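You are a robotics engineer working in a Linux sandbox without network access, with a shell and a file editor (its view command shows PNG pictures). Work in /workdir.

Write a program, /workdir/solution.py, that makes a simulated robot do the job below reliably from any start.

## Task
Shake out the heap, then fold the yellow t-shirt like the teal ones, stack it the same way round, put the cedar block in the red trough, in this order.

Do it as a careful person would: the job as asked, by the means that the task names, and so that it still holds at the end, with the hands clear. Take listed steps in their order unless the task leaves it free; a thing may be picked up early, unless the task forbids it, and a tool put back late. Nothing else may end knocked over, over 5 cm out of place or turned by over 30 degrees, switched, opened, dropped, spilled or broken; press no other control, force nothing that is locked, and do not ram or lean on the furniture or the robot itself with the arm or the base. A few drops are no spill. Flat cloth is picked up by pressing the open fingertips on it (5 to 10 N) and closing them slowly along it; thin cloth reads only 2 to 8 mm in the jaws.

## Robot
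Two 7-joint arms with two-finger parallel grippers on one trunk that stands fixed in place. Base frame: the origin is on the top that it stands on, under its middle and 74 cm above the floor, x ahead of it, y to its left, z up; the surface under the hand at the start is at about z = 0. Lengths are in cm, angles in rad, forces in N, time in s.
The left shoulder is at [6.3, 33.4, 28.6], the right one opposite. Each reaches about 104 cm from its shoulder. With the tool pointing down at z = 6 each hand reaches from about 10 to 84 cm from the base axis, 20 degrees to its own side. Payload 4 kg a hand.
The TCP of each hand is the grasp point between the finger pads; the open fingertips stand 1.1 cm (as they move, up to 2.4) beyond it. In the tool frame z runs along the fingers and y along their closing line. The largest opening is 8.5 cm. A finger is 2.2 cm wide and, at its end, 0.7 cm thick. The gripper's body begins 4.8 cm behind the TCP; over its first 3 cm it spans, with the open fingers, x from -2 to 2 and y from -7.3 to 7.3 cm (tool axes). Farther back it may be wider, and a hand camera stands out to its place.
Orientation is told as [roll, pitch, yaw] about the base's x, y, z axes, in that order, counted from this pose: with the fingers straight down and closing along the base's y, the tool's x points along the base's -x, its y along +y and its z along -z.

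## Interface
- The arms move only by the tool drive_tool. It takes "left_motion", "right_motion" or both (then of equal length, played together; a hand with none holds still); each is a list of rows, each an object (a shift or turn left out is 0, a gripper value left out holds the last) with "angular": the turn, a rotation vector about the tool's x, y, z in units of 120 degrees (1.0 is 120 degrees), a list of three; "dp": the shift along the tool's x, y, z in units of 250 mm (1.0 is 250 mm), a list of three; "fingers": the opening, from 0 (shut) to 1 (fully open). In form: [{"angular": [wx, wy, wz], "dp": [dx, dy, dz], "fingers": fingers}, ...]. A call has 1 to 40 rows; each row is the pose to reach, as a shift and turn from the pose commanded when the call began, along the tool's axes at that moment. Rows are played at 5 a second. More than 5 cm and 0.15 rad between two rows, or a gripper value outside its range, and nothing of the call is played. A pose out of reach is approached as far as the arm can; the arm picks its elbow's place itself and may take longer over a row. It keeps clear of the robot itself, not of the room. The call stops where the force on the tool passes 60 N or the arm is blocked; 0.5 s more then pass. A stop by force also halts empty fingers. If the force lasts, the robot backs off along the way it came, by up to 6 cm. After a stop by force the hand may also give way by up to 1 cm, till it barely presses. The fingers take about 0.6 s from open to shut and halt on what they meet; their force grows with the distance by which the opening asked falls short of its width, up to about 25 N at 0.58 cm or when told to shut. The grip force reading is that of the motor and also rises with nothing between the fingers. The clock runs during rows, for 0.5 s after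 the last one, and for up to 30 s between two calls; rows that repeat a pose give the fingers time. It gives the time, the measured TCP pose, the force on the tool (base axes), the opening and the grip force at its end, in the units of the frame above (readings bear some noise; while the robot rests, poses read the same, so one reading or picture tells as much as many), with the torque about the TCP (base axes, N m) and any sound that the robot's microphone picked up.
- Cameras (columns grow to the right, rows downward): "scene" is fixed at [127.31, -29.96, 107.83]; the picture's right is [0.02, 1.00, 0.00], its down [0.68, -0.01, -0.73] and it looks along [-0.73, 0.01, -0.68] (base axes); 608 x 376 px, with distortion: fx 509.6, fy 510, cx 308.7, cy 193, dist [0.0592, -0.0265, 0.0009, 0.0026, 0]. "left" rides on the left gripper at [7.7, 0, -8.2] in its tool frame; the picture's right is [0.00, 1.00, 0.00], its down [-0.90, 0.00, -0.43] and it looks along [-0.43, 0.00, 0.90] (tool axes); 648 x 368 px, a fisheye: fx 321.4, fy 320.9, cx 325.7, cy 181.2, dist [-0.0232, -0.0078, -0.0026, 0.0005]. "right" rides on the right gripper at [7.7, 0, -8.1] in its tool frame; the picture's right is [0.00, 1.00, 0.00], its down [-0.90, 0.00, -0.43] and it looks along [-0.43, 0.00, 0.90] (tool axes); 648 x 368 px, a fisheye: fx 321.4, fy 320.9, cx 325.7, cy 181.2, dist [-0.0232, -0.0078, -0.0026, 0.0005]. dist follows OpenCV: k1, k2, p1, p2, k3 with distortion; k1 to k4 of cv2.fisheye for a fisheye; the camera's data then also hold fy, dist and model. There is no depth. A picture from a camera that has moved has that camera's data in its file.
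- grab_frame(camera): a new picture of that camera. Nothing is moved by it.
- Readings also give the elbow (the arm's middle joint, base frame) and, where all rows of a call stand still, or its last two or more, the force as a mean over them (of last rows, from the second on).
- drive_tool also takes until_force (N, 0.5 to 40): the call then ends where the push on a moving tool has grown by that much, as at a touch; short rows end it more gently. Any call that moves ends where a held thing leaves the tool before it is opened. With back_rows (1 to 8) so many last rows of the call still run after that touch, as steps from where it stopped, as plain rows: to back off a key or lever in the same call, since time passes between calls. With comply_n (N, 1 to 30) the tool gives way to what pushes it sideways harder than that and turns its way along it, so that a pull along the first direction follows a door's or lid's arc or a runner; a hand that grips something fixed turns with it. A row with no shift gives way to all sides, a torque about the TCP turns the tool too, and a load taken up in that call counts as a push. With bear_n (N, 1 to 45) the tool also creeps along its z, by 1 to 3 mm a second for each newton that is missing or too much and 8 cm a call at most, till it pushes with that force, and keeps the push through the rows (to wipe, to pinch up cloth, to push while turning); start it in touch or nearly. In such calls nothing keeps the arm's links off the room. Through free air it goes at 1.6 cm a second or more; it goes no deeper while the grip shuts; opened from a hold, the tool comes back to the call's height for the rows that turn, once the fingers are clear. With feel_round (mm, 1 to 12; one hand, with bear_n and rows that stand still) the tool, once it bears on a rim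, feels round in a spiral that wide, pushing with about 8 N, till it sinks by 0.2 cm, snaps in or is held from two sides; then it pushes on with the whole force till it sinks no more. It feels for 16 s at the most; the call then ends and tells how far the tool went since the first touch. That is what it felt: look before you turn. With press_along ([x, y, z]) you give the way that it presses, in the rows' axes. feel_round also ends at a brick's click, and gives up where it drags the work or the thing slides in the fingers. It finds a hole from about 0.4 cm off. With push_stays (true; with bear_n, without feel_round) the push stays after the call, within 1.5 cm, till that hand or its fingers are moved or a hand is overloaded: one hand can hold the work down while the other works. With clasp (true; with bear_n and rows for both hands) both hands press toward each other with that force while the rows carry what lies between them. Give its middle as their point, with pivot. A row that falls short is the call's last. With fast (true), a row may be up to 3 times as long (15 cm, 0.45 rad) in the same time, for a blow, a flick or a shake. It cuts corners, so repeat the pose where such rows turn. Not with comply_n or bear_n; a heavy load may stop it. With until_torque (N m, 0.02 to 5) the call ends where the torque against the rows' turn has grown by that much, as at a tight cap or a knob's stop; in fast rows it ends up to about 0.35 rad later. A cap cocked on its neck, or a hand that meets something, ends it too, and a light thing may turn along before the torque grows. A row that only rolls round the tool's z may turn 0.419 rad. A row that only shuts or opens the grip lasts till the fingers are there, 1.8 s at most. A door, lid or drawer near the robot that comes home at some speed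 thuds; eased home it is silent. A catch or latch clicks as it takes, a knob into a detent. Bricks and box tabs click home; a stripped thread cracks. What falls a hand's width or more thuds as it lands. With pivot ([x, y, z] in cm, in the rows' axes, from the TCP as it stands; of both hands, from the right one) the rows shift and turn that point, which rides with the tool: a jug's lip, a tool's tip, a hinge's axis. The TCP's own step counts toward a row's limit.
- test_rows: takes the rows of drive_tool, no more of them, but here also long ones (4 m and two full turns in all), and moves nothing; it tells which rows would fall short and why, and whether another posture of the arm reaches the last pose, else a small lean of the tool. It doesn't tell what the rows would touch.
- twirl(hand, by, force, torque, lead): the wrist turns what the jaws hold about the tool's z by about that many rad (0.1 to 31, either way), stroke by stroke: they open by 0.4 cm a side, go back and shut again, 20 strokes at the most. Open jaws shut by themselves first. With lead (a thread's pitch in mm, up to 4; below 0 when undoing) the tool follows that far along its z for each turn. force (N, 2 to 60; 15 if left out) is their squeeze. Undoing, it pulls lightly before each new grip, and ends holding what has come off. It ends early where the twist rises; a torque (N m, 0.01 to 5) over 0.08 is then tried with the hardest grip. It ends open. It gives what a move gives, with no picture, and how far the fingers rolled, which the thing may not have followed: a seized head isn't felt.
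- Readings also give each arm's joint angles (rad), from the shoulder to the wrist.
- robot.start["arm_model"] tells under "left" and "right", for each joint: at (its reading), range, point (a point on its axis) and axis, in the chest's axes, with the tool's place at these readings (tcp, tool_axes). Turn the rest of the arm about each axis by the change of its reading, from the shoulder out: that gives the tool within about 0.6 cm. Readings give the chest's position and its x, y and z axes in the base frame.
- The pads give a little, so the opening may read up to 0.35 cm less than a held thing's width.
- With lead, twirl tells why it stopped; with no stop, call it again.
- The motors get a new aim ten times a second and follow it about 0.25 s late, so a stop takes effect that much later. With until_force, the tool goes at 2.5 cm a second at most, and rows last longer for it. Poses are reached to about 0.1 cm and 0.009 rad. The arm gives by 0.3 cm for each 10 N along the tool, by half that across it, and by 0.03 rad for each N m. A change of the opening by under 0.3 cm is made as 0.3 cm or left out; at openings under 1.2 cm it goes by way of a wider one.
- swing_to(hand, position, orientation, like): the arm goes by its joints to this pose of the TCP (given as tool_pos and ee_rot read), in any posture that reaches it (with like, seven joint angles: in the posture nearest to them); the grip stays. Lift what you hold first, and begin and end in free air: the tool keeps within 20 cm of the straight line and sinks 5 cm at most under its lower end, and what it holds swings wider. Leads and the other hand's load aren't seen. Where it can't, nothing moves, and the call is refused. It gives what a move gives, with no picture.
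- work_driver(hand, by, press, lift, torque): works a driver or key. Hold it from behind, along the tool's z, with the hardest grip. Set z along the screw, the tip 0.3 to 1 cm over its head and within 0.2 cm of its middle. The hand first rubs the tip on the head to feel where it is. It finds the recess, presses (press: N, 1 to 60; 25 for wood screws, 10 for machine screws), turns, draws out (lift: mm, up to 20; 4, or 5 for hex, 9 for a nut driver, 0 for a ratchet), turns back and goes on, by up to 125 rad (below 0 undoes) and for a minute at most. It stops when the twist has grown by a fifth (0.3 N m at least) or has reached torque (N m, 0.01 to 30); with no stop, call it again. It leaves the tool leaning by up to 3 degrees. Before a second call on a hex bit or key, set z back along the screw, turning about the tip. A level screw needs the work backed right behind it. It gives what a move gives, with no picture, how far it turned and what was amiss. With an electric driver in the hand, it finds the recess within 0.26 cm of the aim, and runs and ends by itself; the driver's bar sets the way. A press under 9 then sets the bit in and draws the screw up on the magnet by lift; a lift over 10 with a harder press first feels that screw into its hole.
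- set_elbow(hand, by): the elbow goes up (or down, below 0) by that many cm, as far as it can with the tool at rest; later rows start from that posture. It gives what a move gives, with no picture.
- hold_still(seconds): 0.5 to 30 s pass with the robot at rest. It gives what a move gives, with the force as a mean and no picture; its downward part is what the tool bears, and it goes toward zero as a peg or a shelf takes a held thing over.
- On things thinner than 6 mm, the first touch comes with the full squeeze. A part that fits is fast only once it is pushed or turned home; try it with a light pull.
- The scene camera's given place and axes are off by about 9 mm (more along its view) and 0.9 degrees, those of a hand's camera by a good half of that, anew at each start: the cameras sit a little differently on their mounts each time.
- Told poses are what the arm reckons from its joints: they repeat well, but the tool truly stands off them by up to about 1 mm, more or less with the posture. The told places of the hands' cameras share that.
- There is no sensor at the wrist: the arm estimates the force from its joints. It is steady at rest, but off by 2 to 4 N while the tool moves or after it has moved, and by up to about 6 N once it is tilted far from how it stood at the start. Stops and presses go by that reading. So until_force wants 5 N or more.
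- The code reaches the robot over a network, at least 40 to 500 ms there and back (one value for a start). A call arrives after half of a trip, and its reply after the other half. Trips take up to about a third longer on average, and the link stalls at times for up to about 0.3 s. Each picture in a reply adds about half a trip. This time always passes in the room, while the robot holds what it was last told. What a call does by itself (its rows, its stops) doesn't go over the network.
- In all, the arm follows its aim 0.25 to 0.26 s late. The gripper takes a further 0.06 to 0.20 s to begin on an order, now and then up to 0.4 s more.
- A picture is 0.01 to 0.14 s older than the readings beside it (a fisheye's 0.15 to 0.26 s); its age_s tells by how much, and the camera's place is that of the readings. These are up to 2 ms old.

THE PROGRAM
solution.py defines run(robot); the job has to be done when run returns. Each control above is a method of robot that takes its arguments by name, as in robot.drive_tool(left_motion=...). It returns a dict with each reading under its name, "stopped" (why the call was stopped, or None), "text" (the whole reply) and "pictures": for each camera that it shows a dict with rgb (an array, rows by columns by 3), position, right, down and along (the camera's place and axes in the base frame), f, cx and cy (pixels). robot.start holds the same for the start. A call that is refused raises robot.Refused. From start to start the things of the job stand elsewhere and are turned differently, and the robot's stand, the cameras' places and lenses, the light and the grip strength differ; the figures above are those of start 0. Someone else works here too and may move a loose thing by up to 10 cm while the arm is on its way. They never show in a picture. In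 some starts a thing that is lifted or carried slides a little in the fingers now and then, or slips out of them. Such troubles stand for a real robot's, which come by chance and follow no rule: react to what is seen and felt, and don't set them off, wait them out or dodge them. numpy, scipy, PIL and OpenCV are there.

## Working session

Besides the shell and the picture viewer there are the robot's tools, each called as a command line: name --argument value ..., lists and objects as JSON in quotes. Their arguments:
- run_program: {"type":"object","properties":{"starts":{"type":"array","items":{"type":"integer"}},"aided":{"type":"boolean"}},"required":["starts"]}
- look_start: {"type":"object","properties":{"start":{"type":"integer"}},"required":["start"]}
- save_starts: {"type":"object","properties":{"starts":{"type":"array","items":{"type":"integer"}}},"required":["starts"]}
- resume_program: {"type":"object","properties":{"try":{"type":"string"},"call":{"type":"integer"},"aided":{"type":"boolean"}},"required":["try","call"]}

Start 0 reads:
time: 0.0
left_tool_pos: [45.98, -0.23, 37.02]
left_ee_rot: [-0.001, 0.0, 0.0]
left_ft_force: [0.0, 0.0, 0.0]
left_moment: [0.0, 0.0, 0.0]
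left_opening: 8.51
left_gripper_force: 0.1
left_joint angles: [0.616, 0.52, -0.15, 0.967, 0.073, 1.658, 2.402]
left_elbow: [23.31, 21.41, 65.09]
right_tool_pos: [41.43, -47.08, 35.8]
right_ee_rot: [0.0, 0.0, 0.0]
right_ft_force: [0.0, 0.0, 0.0]
right_moment: [0.0, 0.0, 0.0]
right_opening: 8.51
right_gripper_force: 0.1
right_joint angles: [0.466, 0.237, 1.091, 1.539, -0.211, 1.491, -2.512]
right_elbow: [15.7, -29.09, 69.31]
chest position: [-0.0, -0.01, 28.57]
chest axes: [[1.0, 0.0, 0.0], [0.0, 1.0, 0.0], [0.0, 0.0, 1.0]]
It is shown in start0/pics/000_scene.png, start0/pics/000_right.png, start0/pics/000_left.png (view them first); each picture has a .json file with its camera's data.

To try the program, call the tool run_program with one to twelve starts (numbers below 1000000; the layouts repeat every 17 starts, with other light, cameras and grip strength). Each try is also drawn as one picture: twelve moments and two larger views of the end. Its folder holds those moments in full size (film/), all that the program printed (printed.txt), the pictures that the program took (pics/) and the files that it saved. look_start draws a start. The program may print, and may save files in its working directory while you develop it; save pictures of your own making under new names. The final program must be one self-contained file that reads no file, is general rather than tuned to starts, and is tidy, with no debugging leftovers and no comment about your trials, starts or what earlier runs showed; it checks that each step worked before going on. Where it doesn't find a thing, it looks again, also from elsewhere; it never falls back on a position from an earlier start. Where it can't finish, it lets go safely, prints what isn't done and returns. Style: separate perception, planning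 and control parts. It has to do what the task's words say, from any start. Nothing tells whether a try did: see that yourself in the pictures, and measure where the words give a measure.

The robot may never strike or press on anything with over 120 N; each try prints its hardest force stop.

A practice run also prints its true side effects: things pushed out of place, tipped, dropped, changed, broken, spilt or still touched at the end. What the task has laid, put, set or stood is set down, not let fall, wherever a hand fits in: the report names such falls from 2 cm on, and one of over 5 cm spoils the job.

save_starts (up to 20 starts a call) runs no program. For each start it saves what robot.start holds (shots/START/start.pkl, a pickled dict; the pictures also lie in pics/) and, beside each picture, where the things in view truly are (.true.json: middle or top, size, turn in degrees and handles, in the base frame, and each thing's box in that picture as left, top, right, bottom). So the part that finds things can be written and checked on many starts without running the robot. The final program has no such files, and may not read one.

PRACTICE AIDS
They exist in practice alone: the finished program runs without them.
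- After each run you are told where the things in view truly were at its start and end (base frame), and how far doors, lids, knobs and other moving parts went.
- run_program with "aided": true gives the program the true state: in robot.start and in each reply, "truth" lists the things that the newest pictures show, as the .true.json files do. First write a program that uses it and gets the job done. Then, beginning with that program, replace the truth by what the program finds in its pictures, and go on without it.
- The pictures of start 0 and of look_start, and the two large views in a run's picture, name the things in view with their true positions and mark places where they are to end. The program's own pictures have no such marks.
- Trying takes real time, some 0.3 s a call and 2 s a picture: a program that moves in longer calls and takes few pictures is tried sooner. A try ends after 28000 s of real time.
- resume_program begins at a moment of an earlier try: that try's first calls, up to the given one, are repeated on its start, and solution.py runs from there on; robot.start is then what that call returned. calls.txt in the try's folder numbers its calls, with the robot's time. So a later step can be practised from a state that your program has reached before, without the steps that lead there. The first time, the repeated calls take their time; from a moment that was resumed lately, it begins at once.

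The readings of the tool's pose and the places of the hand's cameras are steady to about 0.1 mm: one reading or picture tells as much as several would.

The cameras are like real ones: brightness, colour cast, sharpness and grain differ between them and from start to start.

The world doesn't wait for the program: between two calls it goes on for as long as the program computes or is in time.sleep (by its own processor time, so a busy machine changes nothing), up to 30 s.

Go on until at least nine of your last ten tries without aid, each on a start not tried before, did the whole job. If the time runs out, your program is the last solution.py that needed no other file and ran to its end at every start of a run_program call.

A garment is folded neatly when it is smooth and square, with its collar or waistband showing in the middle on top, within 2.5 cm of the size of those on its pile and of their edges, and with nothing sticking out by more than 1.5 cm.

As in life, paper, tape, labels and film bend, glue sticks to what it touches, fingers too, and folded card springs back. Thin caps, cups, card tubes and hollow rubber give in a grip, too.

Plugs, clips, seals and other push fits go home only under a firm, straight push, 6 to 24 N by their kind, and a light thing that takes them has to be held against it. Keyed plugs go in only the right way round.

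```bash
cd /workdir; ls -laR . | head -60; cat start0/pics/*.json; nproc; free -g; python3 -V; pip list 2>/dev/null
```

```text
.:
total 16
drwxr-xr-x  4 agent agent 4096 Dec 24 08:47 .
drwxr-xr-x 22 root  root  4096 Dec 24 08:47 ..
drwxr-xr-x  2 agent agent 4096 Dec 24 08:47 pics
drwxr-xr-x  3 agent agent 4096 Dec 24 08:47 start0

./pics:
total 8
drwxr-xr-x 2 agent agent 4096 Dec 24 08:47 .
drwxr-xr-x 4 agent agent 4096 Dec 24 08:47 ..

./start0:
total 12
drwxr-xr-x 3 agent agent 4096 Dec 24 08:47 .
drwxr-xr-x 4 agent agent 4096 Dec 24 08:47 ..
drwxr-xr-x 2 agent agent 4096 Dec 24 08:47 pics

./start0/pics:
total 1092
drwxr-xr-x 2 agent agent   4096 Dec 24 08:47 .
drwxr-xr-x 3 agent agent   4096 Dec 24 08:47 ..
-rw-r--r-- 1 agent agent    266 Jan  1  1970 000_left.json
-rw-r--r-- 1 agent agent 354216 Jan  1  1970 000_left.png
-rw-r--r-- 1 agent agent    271 Jan  1  1970 000_right.json
-rw-r--r-- 1 agent agent 392959 Jan  1  1970 000_right.png
-rw-r--r-- 1 agent agent    274 Jan  1  1970 000_scene.json
-rw-r--r-- 1 agent agent 345139 Jan  1  1970 000_scene.png
{"position": [38.26, -0.21, 45.11], "right": [0.0007, 1.0, -0.002], "down": [0.9028, 0.0002, 0.43], "along": [0.43, -0.0021, -0.9028], "f": 321.4, "cx": 325.7, "cy": 181.2, "fy": 320.9, "dist": [-0.0232, -0.0078, -0.0026, 0.0005], "model": "fisheye", "age_s": 0.243}{"position": [33.78, -47.09, 44.0], "right": [0.0007, 1.0, -0.001], "down": [0.9027, -0.0003, 0.4303], "along": [0.4303, -0.0011, -0.9027], "f": 321.4, "cx": 325.7, "cy": 181.2, "fy": 320.9, "dist": [-0.0232, -0.0078, -0.0026, 0.0005], "model": "fisheye", "age_s": 0.216}{"position": [127.31, -29.96, 107.83], "right": [0.0189, 0.9998, 0.0], "down": [0.6835, -0.0129, -0.7298], "along": [-0.7297, 0.0138, -0.6836], "f": 509.6, "cx": 308.7, "cy": 193.0, "fy":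 510.0, "dist": [0.0592, -0.0265, 0.0009, 0.0026, 0], "model": "radial", "age_s": 0.07}2
               total        used        free      shared  buff/cache   available
Mem:               3           0           3           0           0           3
Swap:              0           0           0
Python 3.13.15
```

View /workdir/start0/pics/000_scene.png

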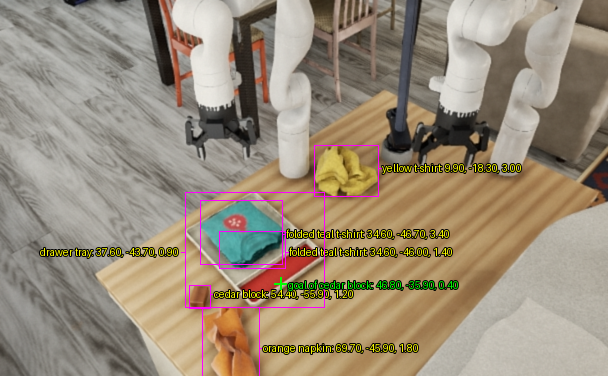

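View /workdir/start0/pics/000_right.png

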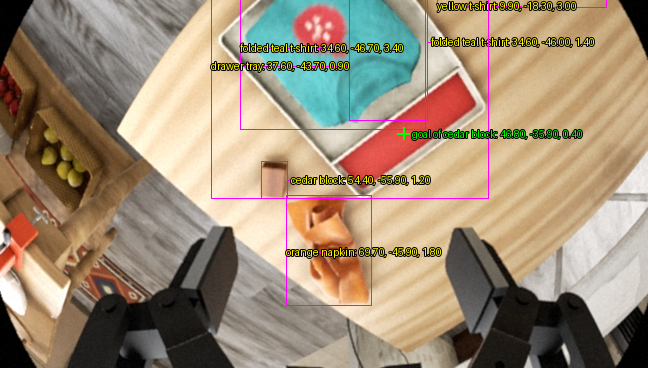

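View /workdir/start0/pics/000_left.png

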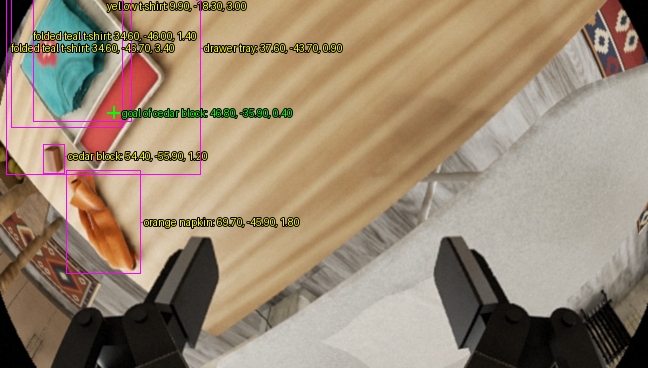

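save_starts --starts '[0,1,2,3,4,5,6,7,8,9,10,11,12,13,14,15,16,17,18,19]'

```text
shots/0: start.pkl, pics/000_scene.true.json, pics/000_right.true.json, pics/000_left.true.json
shots/1: start.pkl, pics/000_scene.true.json, pics/000_right.true.json, pics/000_left.true.json
shots/2: start.pkl, pics/000_scene.true.json, pics/000_right.true.json, pics/000_left.true.json
shots/3: start.pkl, pics/000_scene.true.json, pics/000_right.true.json, pics/000_left.true.json
shots/4: start.pkl, pics/000_scene.true.json, pics/000_right.true.json, pics/000_left.true.json
shots/5: start.pkl, pics/000_scene.true.json, pics/000_right.true.json, pics/000_left.true.json
shots/6: start.pkl, pics/000_scene.true.json, pics/000_right.true.json, pics/000_left.true.json
shots/7: start.pkl, pics/000_scene.true.json, pics/000_right.true.json, pics/000_left.true.json
shots/8: start.pkl, pics/000_scene.true.json, pics/000_right.true.json, pics/000_left.true.json
shots/9: start.pkl, pics/000_scene.true.json, pics/000_right.true.json, pics/000_left.true.json
shots/10: start.pkl, pics/000_scene.true.json, pics/000_right.true.json, pics/000_left.true.json
shots/11: start.pkl, pics/000_scene.true.json, pics/000_right.true.json, pics/000_left.true.json
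shots/12: start.pkl, pics/000_scene.true.json, pics/000_right.true.json, pics/000_left.true.json
shots/13: start.pkl, pics/000_scene.true.json, pics/000_right.true.json, pics/000_left.true.json
shots/14: start.pkl, pics/000_scene.true.json, pics/000_right.true.json, pics/000_left.true.json
shots/15: start.pkl, pics/000_scene.true.json, pics/000_right.true.json, pics/000_left.true.json
shots/16: start.pkl, pics/000_scene.true.json, pics/000_right.true.json, pics/000_left.true.json
shots/17: start.pkl, pics/000_scene.true.json, pics/000_right.true.json, pics/000_left.true.json
shots/18: start.pkl, pics/000_scene.true.json, pics/000_right.true.json, pics/000_left.true.json
shots/19: start.pkl, pics/000_scene.true.json, pics/000_right.true.json, pics/000_left.true.json
```

```bash
cd /workdir; python3 -c "
import numpy, scipy, cv2, PIL; print(numpy.__version__, scipy.__version__, cv2.__version__, PIL.__version__)
import importlib
for m in ['matplotlib','mujoco','numba','skimage','sklearn','torch']:
    try: importlib.import_module(m); print(m,'ok')
    except Exception as e: print(m,'no')
"; which gcc g++ cc clang
```

```text
2.3.5 1.16.1 4.12.0 12.3.0
matplotlib no
mujoco ok
numba no
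skimage no
sklearn no
torch nowhich: no gcc in (/usr/local/sbin:/usr/local/bin:/usr/sbin:/usr/bin:/sbin:/bin)
which: no g++ in (/usr/local/sbin:/usr/local/bin:/usr/sbin:/usr/bin:/sbin:/bin)
which: no cc in (/usr/local/sbin:/usr/local/bin:/usr/sbin:/usr/bin:/sbin:/bin)
which: no clang in (/usr/local/sbin:/usr/local/bin:/usr/sbin:/usr/bin:/sbin:/bin)
```

```bash
cd /workdir; ls shots/0 shots/0/pics; cat shots/0/pics/000_scene.true.json; echo; python3 -c "
import pickle
s=pickle.load(open('shots/0/start.pkl','rb'))
for k,v in s.items():
    if k=='pictures':
        for c,p in v.items(): print(c,{a:(b if a!='rgb' else b.shape) for a,b in p.items()})
    else: print(k,':',v)
"
mkdir -p dev; cat > dev/mont.py <<'E'
import cv2, numpy as np, sys
def mont(ims, cols, out, scale=1.0, labels=None):
    ims=[cv2.imread(i) if isinstance(i,str) else i for i in ims]
    h=max(i.shape[0] for i in ims); w=max(i.shape[1] for i in ims)
    rows=(len(ims)+cols-1)//cols
    M=np.zeros((rows*h,cols*w,3),np.uint8)
    for k,i in enumerate(ims):
        r,c=divmod(k,cols); M[r*h:r*h+i.shape[0],c*w:c*w+i.shape[1]]=i
        if labels: cv2.putText(M,str(labels[k]),(c*w+5,r*h+22),0,0.7,(0,0,255),2)
    if scale!=1: M=cv2.resize(M,None,fx=scale,fy=scale,interpolation=cv2.INTER_AREA if scale<1 else cv2.INTER_CUBIC)
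    cv2.imwrite(out,M)
if __name__=='__main__':
    mont(sys.argv[4:],int(sys.argv[2]),sys.argv[1],float(sys.argv[3]),[a.split('/')[-1][:-4] for a in sys.argv[4:]])
E
cd dev; python3 -c "
from mont import *
for j in range(3):
    ks=list(range(j*6,j*6+6))
    mont(['../shots/%d/pics/000_scene.png'%k for k in ks],3,'m%d.png'%j,1,ks)
"
```

```text
shots/0:
pics
start.pkl

shots/0/pics:
000_left.json
000_left.png
000_left.true.json
000_right.json
000_right.png
000_right.true.json
000_scene.json
000_scene.png
000_scene.true.json
{"time_s": 0.0, "things": [{"name": "yellow t-shirt", "centre": [9.9, -18.3, 3.0], "corners": [[12.2, -26.7, 1.6], [19.1, -21.1, 0.4], [12.2, -7.4, 0.2], [1.3, -18.3, 0.5]], "top_z": 9.8, "own_corners": [[12.6, -13.1, 0.2], [17.9, -17.0, 0.2], [15.9, -23.7, 0.2], [6.3, -18.2, 0.1]], "lies_open": 0.21, "neck": [13.7, -21.8, 3.8], "box": [314, 145, 378, 196]}, {"name": "cedar block", "centre": [54.4, -55.9, 1.2], "size": [5.0, 3.6, 2.4], "yaw": 173.0, "tilt": 0, "foot_top_z": [0.0, 2.4], "box": [189, 285, 210, 308]}, {"name": "red trough", "top": [46.8, -35.9, 0.4], "size": [22.8, 6.8], "yaw": -50.0}, {"name": "folded teal t-shirt", "centre": [34.6, -46.7, 3.4], "size": [18.0, 19.9, 2.0], "yaw": -49.0, "tilt": 0, "foot_top_z": [2.4, 4.5], "box": [200, 200, 282, 264]}, {"name": "folded teal t-shirt", "centre": [34.6, -46.0, 1.4], "size": [18.0, 19.9, 2.0], "yaw": -51.0, "tilt": 0, "foot_top_z": [0.2, 2.6], "box": [219, 231, 285, 268]}, {"name": "drawer tray", "centre": [37.6, -43.7, 0.9], "size": [24.0, 32.0, 1.8], "yaw": -50.0, "tilt": 0, "foot_top_z": [0.0, 1.8], "box": [185, 192, 324, 307]}, {"name": "orange napkin", "centre": [69.7, -45.9, 1.8], "corners": [[59.1, -54.5, 0.1], [79.5, -44.2, 1.5], [78.9, -40.1, 2.6], [58.2, -44.8, 0.7]], "top_z": 5.1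, "own_corners": [[69.0, -43.9, 0.1], [78.8, -40.4, 0.1], [62.8, -51.3, 4.0], [59.1, -54.5, 0.1]], "lies_open": 0.22, "box": [202, 307, 259, 388]}]}
stopped : None
text : time: 0.0
left_tool_pos: [45.98, -0.23, 37.02]
left_ee_rot: [-0.001, 0.0, 0.0]
left_ft_force: [0.0, 0.0, 0.0]
left_moment: [0.0, 0.0, 0.0]
left_opening: 8.51
left_gripper_force: 0.1
left_joint angles: [0.616, 0.52, -0.15, 0.967, 0.073, 1.658, 2.402]
left_elbow: [23.31, 21.41, 65.09]
right_tool_pos: [41.43, -47.08, 35.8]
right_ee_rot: [0.0, 0.0, 0.0]
right_ft_force: [0.0, 0.0, 0.0]
right_moment: [0.0, 0.0, 0.0]
right_opening: 8.51
right_gripper_force: 0.1
right_joint angles: [0.466, 0.237, 1.091, 1.539, -0.211, 1.491, -2.512]
right_elbow: [15.7, -29.09, 69.31]
chest position: [-0.0, -0.01, 28.57]
chest axes: [[1.0, 0.0, 0.0], [0.0, 1.0, 0.0], [0.0, 0.0, 1.0]]
time : 0.0
left_tool_pos : [45.98, -0.23, 37.02]
left_ee_rot : [-0.001, 0.0, 0.0]
left_ft_force : [0.0, 0.0, 0.0]
left_moment : [0.0, 0.0, 0.0]
left_opening : 8.51
left_gripper_force : 0.1
left_joint angles : [0.616, 0.52, -0.15, 0.967, 0.073, 1.658, 2.402]
left_elbow : [23.31, 21.41, 65.09]
right_tool_pos : [41.43, -47.08, 35.8]
right_ee_rot : [0.0, 0.0, 0.0]
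right_ft_force : [0.0, 0.0, 0.0]
right_moment : [0.0, 0.0, 0.0]
right_opening : 8.51
right_gripper_force : 0.1
right_joint angles : [0.466, 0.237, 1.091, 1.539, -0.211, 1.491, -2.512]
right_elbow : [15.7, -29.09, 69.31]
chest position : [-0.0, -0.01, 28.57]
chest axes : [[1.0, 0.0, 0.0], [0.0, 1.0, 0.0], [0.0, 0.0, 1.0]]
scene {'position': array([127.31, -29.96, 107.83]), 'right': array([0.0189, 0.9998, 0.    ]), 'down': array([ 0.6835, -0.0129, -0.7298]), 'along': array([-0.7297,  0.0138, -0.6836]), 'f': 509.6, 'cx': 308.7, 'cy': 193.0, 'fy': 510.0, 'dist': array([ 0.0592, -0.0265,  0.0009,  0.0026,  0.    ]), 'model': 'radial', 'age_s': 0.07, 'rgb': (376, 608, 3)}
right {'position': array([ 33.78, -47.09,  44.  ]), 'right': array([ 7.e-04,  1.e+00, -1.e-03]), 'down': array([ 9.027e-01, -3.000e-04,  4.303e-01]), 'along': array([ 0.4303, -0.0011, -0.9027]), 'f': 321.4, 'cx': 325.7, 'cy': 181.2, 'fy': 320.9, 'dist': array([-0.0232, -0.0078, -0.0026,  0.0005]), 'model': 'fisheye', 'age_s': 0.216, 'rgb': (368, 648, 3)}
left {'position': array([38.26, -0.21, 45.11]), 'right': array([ 7.e-04,  1.e+00, -2.e-03]), 'down': array([9.028e-01, 2.000e-04, 4.300e-01]), 'along': array([ 0.43  , -0.0021, -0.9028]), 'f': 321.4, 'cx': 325.7, 'cy': 181.2, 'fy': 320.9, 'dist': array([-0.0232, -0.0078, -0.0026,  0.0005]), 'model': 'fisheye', 'age_s': 0.243, 'rgb': (368, 648, 3)}
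arm_model : {'left': {'at': [0.6154, 0.52011, -0.15045, 0.96726, 0.07348, 1.65771, 2.40192], 'range': [[-3.05433, 3.05433], [-2.19911, 2.19911], [-3.05433, 3.05433], [0.03491, 2.53073], [-3.05433, 3.05433], [-2.04204, 2.04204], [-3.05433, 3.05433]], 'point': [[6.0, 33.0, -12.83], [6.31, 33.44, 0.0], [15.22, 27.92, 18.26], [23.32, 21.42, 36.56], [38.23, 6.96, 38.44], [46.01, -0.17, 39.38], [46.0, -0.21, 22.63]], 'axis': [[0.0, 0.0, -1.0], [0.5773, 0.8165, 0.0], [0.4058, -0.2869, 0.8677], [0.6771, 0.7322, -0.0745], [0.7358, -0.6715, 0.088], [0.6742, 0.7386, -0.0013], [0.0, -0.0018, -1.0]], 'slides': [False, False, False, False, False, False, False], 'tcp': [46.0, -0.24, 8.43], 'tool_axes': [[-1.0, 0.0002, 0.0], [0.0002, 1.0, -0.0018], [0.0, -0.0018, -1.0]]}, 'right': {'at': [0.46565, 0.23736, 1.09118, 1.54008, -0.21031, 1.49138, -2.51066], 'range': [[-3.05433, 3.05433], [-2.19911, 2.19911], [-3.05433, 3.05433], [0.03491, 2.53073], [-3.05433, 3.05433], [-2.04204, 2.04204], [-3.05433, 3.05433]], 'point': [[6.0, -33.0, -12.83], [6.24, -33.48, 0.0], [10.95, -31.83, 20.45], [15.73, -29.1, 40.77], [32.87, -40.84, 38.99], [41.41, -47.05, 38.16], [41.42, -47.05, 21.41]], 'axis': [[0.0, 0.0, 1.0], [-0.449, 0.8935, 0.0], [-0.2102, -0.1056, -0.9719], [0.5634, 0.7994, -0.2087], [-0.8051, 0.5879, 0.0787], [0.5897, 0.8076, -0.0006], [-0.0002, 0.0009, 1.0]], 'slides': [False, False, False, False, False, False, False], 'tcp': [41.43, -47.07, 7.21], 'tool_axes': [[-1.0, -0.0002, -0.0002], [-0.0002, 1.0, -0.0009], [0.0002, -0.0009, -1.0]]}}
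```

View /workdir/dev/m0.png

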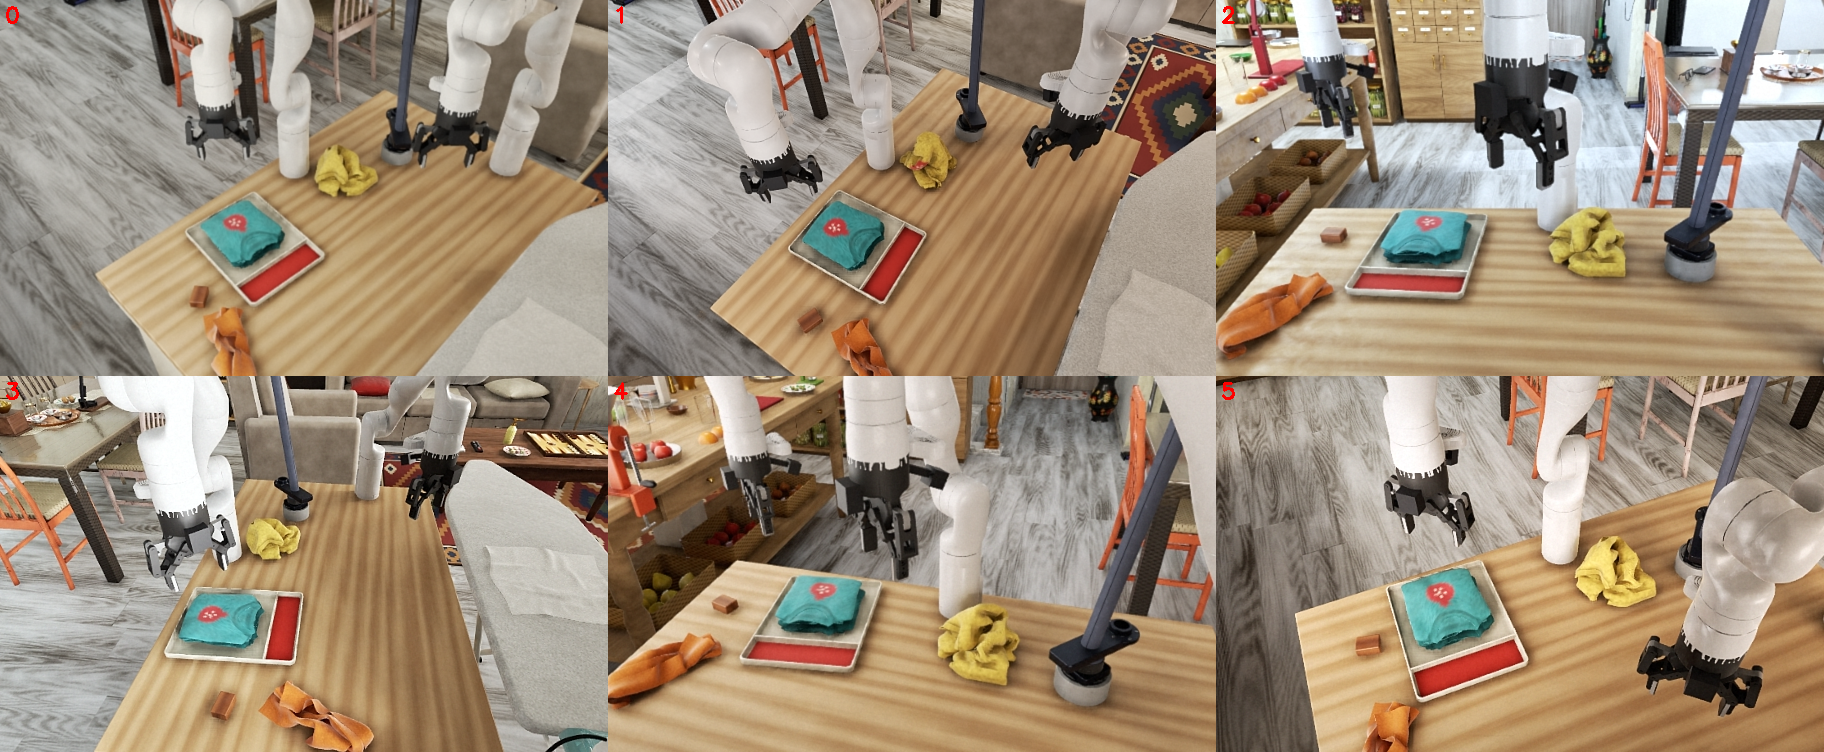

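View /workdir/dev/m1.png

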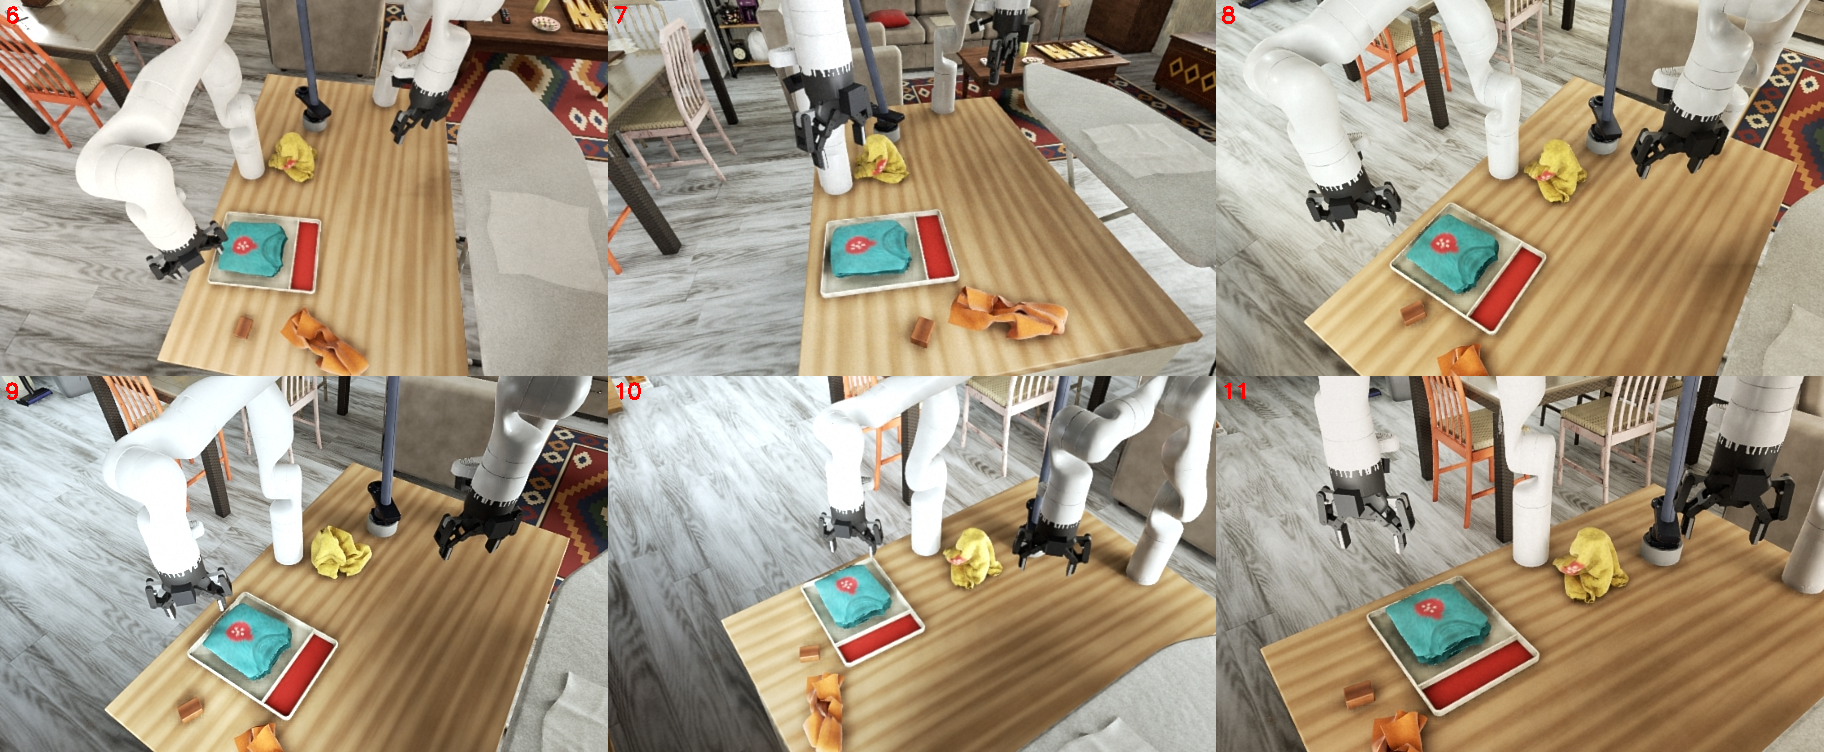

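View /workdir/dev/m2.png

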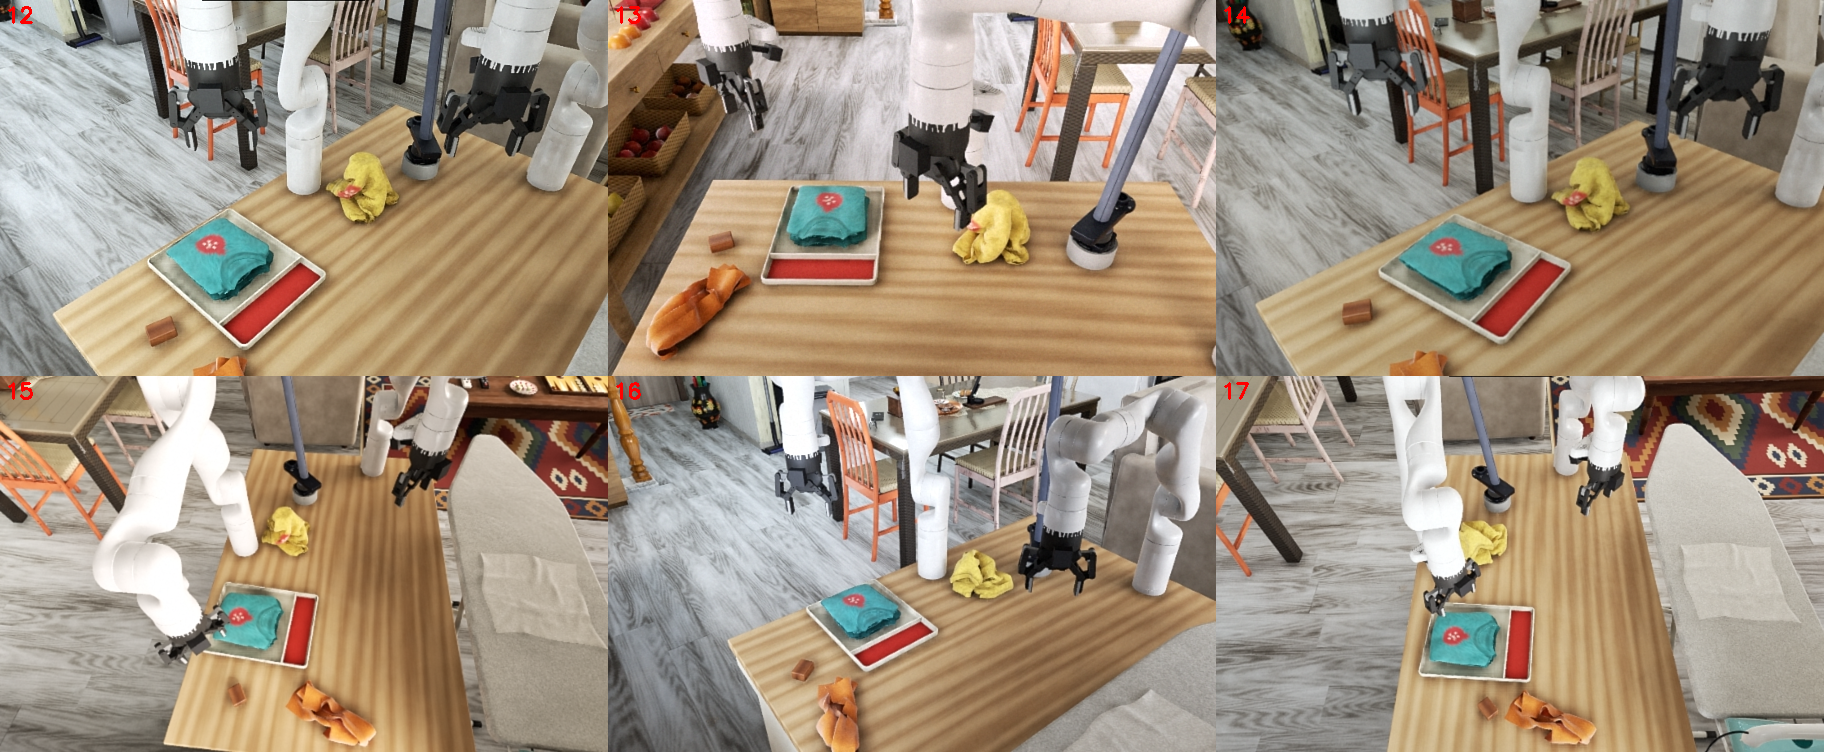

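```bash
cd /workdir; python3 -c "
import json,pickle
for k in range(20):
    s=pickle.load(open(f'shots/{k}/start.pkl','rb'))
    T={}
    for c in ['scene','left','right']:
        for t in json.load(open(f'shots/{k}/pics/000_{c}.true.json'))['things']:
            T.setdefault((t['name'],tuple(t.get('centre',t.get('top')))),t)
    print(k,'cam',s['pictures']['scene']['position'],s['pictures']['scene']['f'],s['left_tool_pos'],s['right_tool_pos'],s['left_ee_rot'],s['right_ee_rot'])
    for (n,c),t in T.items():
        if n=='yellow t-shirt': print('   Y',c,t['top_z'],t['own_corners'],t['neck'],t['lies_open'])
        elif n=='orange napkin': print('   N',c,end='')
        else: print('  ',n[:9],c,t.get('size'),t.get('yaw'),end='')
    print()
"
cat > dev/geo.py <<'E'
import numpy as np, cv2
def project(cam,P):
    P=np.asarray(P,float); d=P-np.asarray(cam['position'])
    x=d@np.asarray(cam['right']); y=d@np.asarray(cam['down']); z=d@np.asarray(cam['along'])
    k=np.asarray(cam['dist'])
    if cam['model']=='fisheye':
        r=np.hypot(x,y); th=np.arctan2(r,z); t2=th*th
        td=th*(1+t2*(k[0]+t2*(k[1]+t2*(k[2]+t2*k[3]))))
        s=td/np.maximum(r,1e-9); a=x*s; b=y*s; ok=th<1.25
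    else:
        zz=np.maximum(z,1e-6); a=x/zz; b=y/zz; r2=a*a+b*b; ok=(z>0)&(r2<1.2)
        g=1+r2*(k[0]+r2*(k[1]+r2*k[4]))
        a,b=a*g+2*k[2]*a*b+k[3]*(r2+2*a*a), b*g+k[2]*(r2+2*b*b)+2*k[3]*a*b
    u=cam['f']*a+cam['cx']; v=cam['fy']*b+cam['cy']
    return np.where(ok,u,-1e3),np.where(ok,v,-1e3)
def ortho(cam,rgb,x0=-45,x1=100,y0=-85,y1=65,res=.25,z=0):
    # picture: up = +x, left = +y
    xs=np.arange(x1,x0,-res); ys=np.arange(y1,y0,-res)
    X,Y=np.meshgrid(xs,ys,indexing='ij')
    u,v=project(cam,np.stack([X,Y,np.full_like(X,z)],-1))
    o=cv2.remap(rgb,u.astype('f4'),v.astype('f4'),cv2.INTER_LINEAR)
    for x in range(int(np.ceil(x0/10))*10,int(x1),10):
        for y in range(int(np.ceil(y0/10))*10,int(y1),10):
            p=(int((y1-y)/res),int((x1-x)/res)); cv2.circle(o,p,1,(255,0,0),-1)
            if x%20==0 and y%20==0: cv2.putText(o,f'{x},{y}',p,0,.3,(255,0,0),1)
    return o
E
cd dev; python3 -c "
from geo import *; from mont import *; import pickle
ims=[];ks=[0,1,6,10,15,17]
for k in ks:
    s=pickle.load(open(f'../shots/{k}/start.pkl','rb')); c=s['pictures']['scene']
    ims.append(ortho(c,c['rgb'][...,::-1].copy()))
mont(ims,3,'m0.png',1,ks)
"
```

```text
0 cam [127.31 -29.96 107.83] 509.6 [45.98, -0.23, 37.02] [41.43, -47.08, 35.8] [-0.001, 0.0, 0.0] [0.0, 0.0, 0.0]
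   Y (9.9, -18.3, 3.0) 9.8 [[12.6, -13.1, 0.2], [17.9, -17.0, 0.2], [15.9, -23.7, 0.2], [6.3, -18.2, 0.1]] [13.7, -21.8, 3.8] 0.21
   cedar blo (54.4, -55.9, 1.2) [5.0, 3.6, 2.4] 173.0   red troug (46.8, -35.9, 0.4) [22.8, 6.8] -50.0   folded te (34.6, -46.7, 3.4) [18.0, 19.9, 2.0] -49.0   folded te (34.6, -46.0, 1.4) [18.0, 19.9, 2.0] -51.0   drawer tr (37.6, -43.7, 0.9) [24.0, 32.0, 1.8] -50.0   N (69.7, -45.9, 1.8)
1 cam [ 87.97 -39.27  92.82] 363.5 [46.01, -1.22, 37.52] [38.54, -55.53, 31.43] [0.0, -0.001, 0.0] [0.0, 0.0, 0.0]
   Y (11.1, -18.0, 3.5) 11.7 [[15.8, -10.2, 1.5], [9.0, -15.2, 0.2], [1.0, -17.8, 0.1], [20.2, -21.5, 0.4]] [7.9, -26.9, 0.4] 0.22
   cedar blo (55.5, -59.1, 1.2) [5.0, 3.6, 2.4] 116.0   red troug (44.3, -35.5, 0.4) [22.8, 6.8] -42.0   folded te (33.6, -48.0, 3.4) [18.0, 19.9, 2.0] -41.0   folded te (33.6, -47.1, 1.4) [18.0, 19.9, 2.0] -43.0   drawer tr (36.2, -44.5, 0.9) [24.0, 32.0, 1.8] -42.0   N (69.7, -45.9, 1.8)
2 cam [86.18 43.08 64.04] 509.6 [45.99, -1.82, 37.01] [46.45, -56.49, 29.47] [-0.002, -0.002, 0.0] [0.0, 0.002, 0.0]
   Y (9.9, -18.3, 3.0) 9.8 [[12.6, -13.1, 0.2], [17.9, -17.0, 0.2], [15.9, -23.7, 0.2], [6.3, -18.2, 0.1]] [13.7, -21.8, 3.8] 0.21
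   cedar blo (48.9, -64.8, 1.2) [5.0, 3.6, 2.4] 130.0   red troug (46.2, -36.3, 0.4) [22.8, 6.8] -49.0   folded te (34.1, -47.4, 3.4) [18.0, 19.9, 2.0] -48.0   folded te (34.2, -46.7, 1.4) [18.0, 19.9, 2.0] -50.0   drawer tr (37.1, -44.3, 0.9) [24.0, 32.0, 1.8] -49.0   N (69.7, -45.9, 1.8)
3 cam [ 96.37 -69.44  71.96] 357.4 [54.32, -0.08, 27.98] [46.67, -55.9, 31.41] [0.0, 0.0, 0.0] [0.0, 0.0, 0.0]
   Y (9.9, -18.3, 3.0) 9.8 [[12.6, -13.1, 0.2], [17.9, -17.0, 0.2], [15.9, -23.7, 0.2], [6.3, -18.2, 0.1]] [13.7, -21.8, 3.8] 0.21
   cedar blo (54.1, -59.8, 1.2) [5.0, 3.6, 2.4] 126.0   red troug (43.7, -36.4, 0.4) [22.8, 6.8] -43.0   folded te (32.8, -48.7, 3.4) [18.0, 19.9, 2.0] -42.0   folded te (32.9, -47.9, 1.4) [18.0, 19.9, 2.0] -44.0   drawer tr (35.5, -45.3, 0.9) [24.0, 32.0, 1.8] -43.0   creased n (81.8, 16.8, 14.0) None None   ironing b (74.3, 24.7, -30.1) [125.1, 38.0, 88.1] 135.0   N (69.7, -45.9, 1.8)
4 cam [62.01 46.89 71.69] 509.6 [36.97, -6.86, 37.0] [43.88, -50.02, 26.06] [0.0, 0.0, 0.0] [0.0, -0.002, 0.0]
   Y (9.9, -18.3, 3.0) 9.8 [[12.6, -13.1, 0.2], [17.9, -17.0, 0.2], [15.9, -23.7, 0.2], [6.3, -18.2, 0.1]] [13.7, -21.8, 3.8] 0.21
   cedar blo (53.6, -62.2, 1.2) [5.0, 3.6, 2.4] 120.0   red troug (43.8, -36.0, 0.4) [22.8, 6.8] -38.0   folded te (34.1, -49.1, 3.4) [18.0, 19.9, 2.0] -37.0   folded te (33.8, -48.1, 1.4) [18.0, 19.9, 2.0] -39.0   drawer tr (36.4, -45.5, 0.9) [24.0, 32.0, 1.8] -38.0   N (69.7, -45.9, 1.8)
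5 cam [94.77 -8.11 92.58] 509.6 [54.37, -0.08, 29.29] [41.97, -44.98, 34.58] [0.0, 0.0, 0.0] [0.0, 0.0, 0.0]
   Y (9.9, -18.3, 3.0) 9.8 [[12.6, -13.1, 0.2], [17.9, -17.0, 0.2], [15.9, -23.7, 0.2], [6.3, -18.2, 0.1]] [13.7, -21.8, 3.8] 0.21
   cedar blo (48.4, -62.6, 1.2) [5.0, 3.6, 2.4] 120.0   red troug (45.6, -39.9, 0.4) [22.8, 6.8] -47.0   folded te (33.8, -51.2, 3.4) [18.0, 19.9, 2.0] -46.0   folded te (33.9, -50.5, 1.4) [18.0, 19.9, 2.0] -49.0   drawer tr (36.7, -48.0, 0.9) [24.0, 32.0, 1.8] -47.0   creased n (81.8, 16.8, 14.0) None None   ironing b (74.3, 24.7, -30.1) [125.1, 38.0, 88.1] 135.0   N (69.7, -45.9, 1.8)
6 cam [ 76.14 -55.9   94.68] 312.9 [45.79, -4.3, 36.61] [42.93, -61.79, 30.1] [-0.002, -0.002, 0.0] [0.0, 0.0, 0.0]
   Y (11.1, -18.0, 3.5) 11.7 [[15.8, -10.2, 1.5], [9.0, -15.2, 0.2], [1.0, -17.8, 0.1], [20.2, -21.5, 0.4]] [7.9, -26.9, 0.4] 0.22
   cedar blo (52.7, -61.9, 1.2) [5.0, 3.6, 2.4] 128.0   red troug (45.0, -35.8, 0.4) [22.8, 6.8] -41.0   folded te (34.5, -48.4, 3.4) [18.0, 19.9, 2.0] -40.0   folded te (34.4, -47.5, 1.4) [18.0, 19.9, 2.0] -42.0   drawer tr (37.1, -44.9, 0.9) [24.0, 32.0, 1.8] -41.0   N (69.7, -45.9, 1.8)
7 cam [ 76.04 -90.    66.84] 343.1 [45.32, -7.56, 35.8] [37.32, -56.38, 36.3] [0.0, 0.0, 0.0] [0.002, -0.002, -0.005]
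   Y (11.1, -18.0, 3.5) 11.7 [[15.8, -10.2, 1.5], [9.0, -15.2, 0.2], [1.0, -17.8, 0.1], [20.2, -21.5, 0.4]] [7.9, -26.9, 0.4] 0.22
   cedar blo (56.2, -59.7, 1.2) [5.0, 3.6, 2.4] 103.0   red troug (45.3, -37.7, 0.4) [22.8, 6.8] -47.0   folded te (33.5, -49.0, 3.4) [18.0, 19.9, 2.0] -46.0   folded te (33.5, -48.3, 1.4) [18.0, 19.9, 2.0] -49.0   drawer tr (36.4, -45.8, 0.9) [24.0, 32.0, 1.8] -47.0
8 cam [ 86.84 -40.84  87.49] 386.0 [45.37, -7.6, 37.5] [41.12, -62.99, 27.31] [0.0, 0.0, 0.0] [0.0, -0.001, 0.0]
   Y (11.1, -18.0, 3.5) 11.7 [[15.8, -10.2, 1.5], [9.0, -15.2, 0.2], [1.0, -17.8, 0.1], [20.2, -21.5, 0.4]] [7.9, -26.9, 0.4] 0.22
   cedar blo (48.7, -59.4, 1.2) [5.0, 3.6, 2.4] 110.0   red troug (45.5, -36.9, 0.4) [22.8, 6.8] -42.0   folded te (34.8, -49.3, 3.4) [18.0, 19.9, 2.0] -41.0   folded te (34.7, -48.5, 1.4) [18.0, 19.9, 2.0] -43.0   drawer tr (37.4, -45.9, 0.9) [24.0, 32.0, 1.8] -42.0   N (69.7, -45.9, 1.8)
9 cam [ 90.65 -43.04  91.41] 391.8 [45.87, -2.94, 36.96] [43.68, -56.06, 29.85] [0.0, 0.0, 0.0] [-0.002, 0.0, 0.002]
   Y (9.9, -18.3, 3.0) 9.8 [[12.6, -13.1, 0.2], [17.9, -17.0, 0.2], [15.9, -23.7, 0.2], [6.3, -18.2, 0.1]] [13.7, -21.8, 3.8] 0.21
   cedar blo (51.1, -63.8, 1.2) [5.0, 3.6, 2.4] 111.0   red troug (47.0, -36.4, 0.4) [22.8, 6.8] -44.0   folded te (35.9, -48.5, 3.4) [18.0, 19.9, 2.0] -43.0   folded te (36.0, -47.7, 1.4) [18.0, 19.9, 2.0] -45.0   drawer tr (38.6, -45.2, 0.9) [24.0, 32.0, 1.8] -44.0   N (69.7, -45.9, 1.8)
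10 cam [121.59 -14.87 112.61] 509.6 [45.96, -1.53, 37.1] [40.83, -44.93, 29.57] [0.0, 0.0, 0.0] [0.0, 0.0, 0.0]
   Y (11.1, -18.0, 3.5) 11.7 [[15.8, -10.2, 1.5], [9.0, -15.2, 0.2], [1.0, -17.8, 0.1], [20.2, -21.5, 0.4]] [7.9, -26.9, 0.4] 0.22
   cedar blo (53.1, -55.7, 1.2) [5.0, 3.6, 2.4] 109.0   red troug (44.4, -38.7, 0.4) [22.8, 6.8] -49.0   folded te (32.3, -49.8, 3.4) [18.0, 19.9, 2.0] -47.0   folded te (32.4, -49.1, 1.4) [18.0, 19.9, 2.0] -50.0   drawer tr (35.3, -46.7, 0.9) [24.0, 32.0, 1.8] -49.0   N (69.7, -45.9, 1.8)
11 cam [109.59 -20.37  78.22] 509.6 [45.94, -0.71, 37.49] [46.72, -54.36, 30.32] [0.0, 0.0, -0.002] [0.0, 0.0, -0.002]
   Y (11.1, -18.0, 3.5) 11.7 [[15.8, -10.2, 1.5], [9.0, -15.2, 0.2], [1.0, -17.8, 0.1], [20.2, -21.5, 0.4]] [7.9, -26.9, 0.4] 0.22
   cedar blo (55.2, -58.7, 1.2) [5.0, 3.6, 2.4] 122.0   red troug (46.6, -37.5, 0.4) [22.8, 6.8] -45.0   folded te (35.2, -49.3, 3.4) [18.0, 19.9, 2.0] -44.0   folded te (35.2, -48.5, 1.4) [18.0, 19.9, 2.0] -47.0   drawer tr (37.9, -46.0, 0.9) [24.0, 32.0, 1.8] -45.0   N (69.7, -45.9, 1.8)
12 cam [104.26 -36.76  77.74] 452.7 [45.4, -7.08, 37.5] [41.1, -47.35, 36.39] [0.0, 0.0, -0.002] [-0.002, 0.0, 0.002]
   Y (11.1, -18.0, 3.5) 11.7 [[15.8, -10.2, 1.5], [9.0, -15.2, 0.2], [1.0, -17.8, 0.1], [20.2, -21.5, 0.4]] [7.9, -26.9, 0.4] 0.22
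   cedar blo (51.8, -61.4, 1.2) [5.0, 3.6, 2.4] 117.0   red troug (45.1, -40.0, 0.4) [22.8, 6.8] -44.0   folded te (34.0, -52.1, 3.4) [18.0, 19.9, 2.0] -43.0   folded te (34.1, -51.3, 1.4) [18.0, 19.9, 2.0] -45.0   drawer tr (36.7, -48.7, 0.9) [24.0, 32.0, 1.8] -44.0   N (69.7, -45.9, 1.8)
13 cam [85.31 29.6  81.68] 509.6 [45.55, -5.97, 37.17] [48.61, -51.58, 33.42] [-0.002, 0.0, 0.0] [-0.002, 0.0, 0.0]
   Y (11.1, -18.0, 3.5) 11.7 [[15.8, -10.2, 1.5], [9.0, -15.2, 0.2], [1.0, -17.8, 0.1], [20.2, -21.5, 0.4]] [7.9, -26.9, 0.4] 0.22
   cedar blo (56.6, -59.7, 1.2) [5.0, 3.6, 2.4] 158.0   red troug (45.8, -37.5, 0.4) [22.8, 6.8] -46.0   folded te (34.4, -49.2, 3.4) [18.0, 19.9, 2.0] -44.0   folded te (34.4, -48.4, 1.4) [18.0, 19.9, 2.0] -47.0   drawer tr (37.2, -46.0, 0.9) [24.0, 32.0, 1.8] -46.0   N (69.7, -45.9, 1.8)
14 cam [111.31 -29.94  68.99] 496.4 [45.76, -4.58, 37.47] [37.99, -55.31, 37.1] [0.0, 0.0, 0.0] [0.0, 0.0, 0.0]
   Y (11.1, -18.0, 3.5) 11.7 [[15.8, -10.2, 1.5], [9.0, -15.2, 0.2], [1.0, -17.8, 0.1], [20.2, -21.5, 0.4]] [7.9, -26.9, 0.4] 0.22
   cedar blo (48.8, -63.1, 1.2) [5.0, 3.6, 2.4] 107.0   red troug (43.0, -32.6, 0.4) [22.8, 6.8] -32.0   folded te (34.6, -46.7, 3.4) [18.0, 19.9, 2.0] -31.0   folded te (34.2, -45.7, 1.4) [18.0, 19.9, 2.0] -34.0   drawer tr (36.6, -42.9, 0.9) [24.0, 32.0, 1.8] -32.0
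15 cam [ 74.81 -59.01  93.46] 317.5 [45.91, -2.24, 37.52] [42.26, -62.33, 26.79] [-0.001, 0.0, 0.0] [-0.002, 0.0, 0.0]
   Y (11.1, -18.0, 3.5) 11.7 [[15.8, -10.2, 1.5], [9.0, -15.2, 0.2], [1.0, -17.8, 0.1], [20.2, -21.5, 0.4]] [7.9, -26.9, 0.4] 0.22
   cedar blo (48.5, -63.0, 1.2) [5.0, 3.6, 2.4] 169.0   red troug (44.3, -37.3, 0.4) [22.8, 6.8] -48.0   folded te (32.3, -48.4, 3.4) [18.0, 19.9, 2.0] -47.0   folded te (32.3, -47.7, 1.4) [18.0, 19.9, 2.0] -50.0   drawer tr (35.2, -45.3, 0.9) [24.0, 32.0, 1.8] -48.0   N (69.7, -45.9, 1.8)
16 cam [142.94 -17.32  90.15] 509.6 [54.31, -2.61, 30.24] [39.1, -58.39, 37.0] [0.0, -0.003, -0.002] [0.002, -0.002, 0.0]
   Y (9.9, -18.3, 3.0) 9.8 [[12.6, -13.1, 0.2], [17.9, -17.0, 0.2], [15.9, -23.7, 0.2], [6.3, -18.2, 0.1]] [13.7, -21.8, 3.8] 0.21
   cedar blo (55.8, -59.3, 1.2) [5.0, 3.6, 2.4] 170.0   red troug (42.7, -38.4, 0.4) [22.8, 6.8] -44.0   folded te (31.5, -50.5, 3.4) [18.0, 19.9, 2.0] -43.0   creased n (81.8, 16.8, 14.0) None None   folded te (31.6, -49.7, 1.4) [18.0, 19.9, 2.0] -45.0   drawer tr (34.3, -47.1, 0.9) [24.0, 32.0, 1.8] -44.0   ironing b (74.3, 24.7, -30.1) [125.1, 38.0, 88.1] 135.0
17 cam [ 87.63 -75.49 119.61] 431.4 [45.68, -5.3, 37.0] [38.83, -48.5, 31.52] [0.0, 0.0, 0.0] [0.0, 0.0, 0.0]
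   Y (9.9, -18.3, 3.0) 9.8 [[12.6, -13.1, 0.2], [17.9, -17.0, 0.2], [15.9, -23.7, 0.2], [6.3, -18.2, 0.1]] [13.7, -21.8, 3.8] 0.21
   cedar blo (54.4, -55.9, 1.2) [5.0, 3.6, 2.4] 173.0   red troug (46.8, -35.9, 0.4) [22.8, 6.8] -50.0   folded te (34.6, -46.7, 3.4) [18.0, 19.9, 2.0] -49.0   folded te (34.6, -46.0, 1.4) [18.0, 19.9, 2.0] -51.0   drawer tr (37.6, -43.7, 0.9) [24.0, 32.0, 1.8] -50.0   N (69.7, -45.9, 1.8)
18 cam [78.36 46.56 66.9 ] 509.6 [45.91, -3.28, 37.47] [41.15, -53.36, 28.73] [0.0, 0.0, 0.002] [0.0, 0.0, 0.0]
   Y (11.1, -18.0, 3.5) 11.7 [[15.8, -10.2, 1.5], [9.0, -15.2, 0.2], [1.0, -17.8, 0.1], [20.2, -21.5, 0.4]] [7.9, -26.9, 0.4] 0.22
   cedar blo (55.5, -59.1, 1.2) [5.0, 3.6, 2.4] 116.0   red troug (44.3, -35.5, 0.4) [22.8, 6.8] -42.0   folded te (33.6, -48.0, 3.4) [18.0, 19.9, 2.0] -41.0   folded te (33.6, -47.1, 1.4) [18.0, 19.9, 2.0] -43.0   drawer tr (36.2, -44.5, 0.9) [24.0, 32.0, 1.8] -42.0   N (69.7, -45.9, 1.8)
19 cam [ 98.01 -65.86  69.91] 387.9 [45.31, -7.87, 33.88] [38.36, -47.85, 36.53] [0.0, 0.0, 0.0] [0.0, 0.0, 0.0]
   Y (9.9, -18.3, 3.0) 9.8 [[12.6, -13.1, 0.2], [17.9, -17.0, 0.2], [15.9, -23.7, 0.2], [6.3, -18.2, 0.1]] [13.7, -21.8, 3.8] 0.21
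   cedar blo (48.9, -64.8, 1.2) [5.0, 3.6, 2.4] 130.0   red troug (46.2, -36.3, 0.4) [22.8, 6.8] -49.0   folded te (34.1, -47.4, 3.4) [18.0, 19.9, 2.0] -48.0   folded te (34.2, -46.7, 1.4) [18.0, 19.9, 2.0] -50.0   drawer tr (37.1, -44.3, 0.9) [24.0, 32.0, 1.8] -49.0
```

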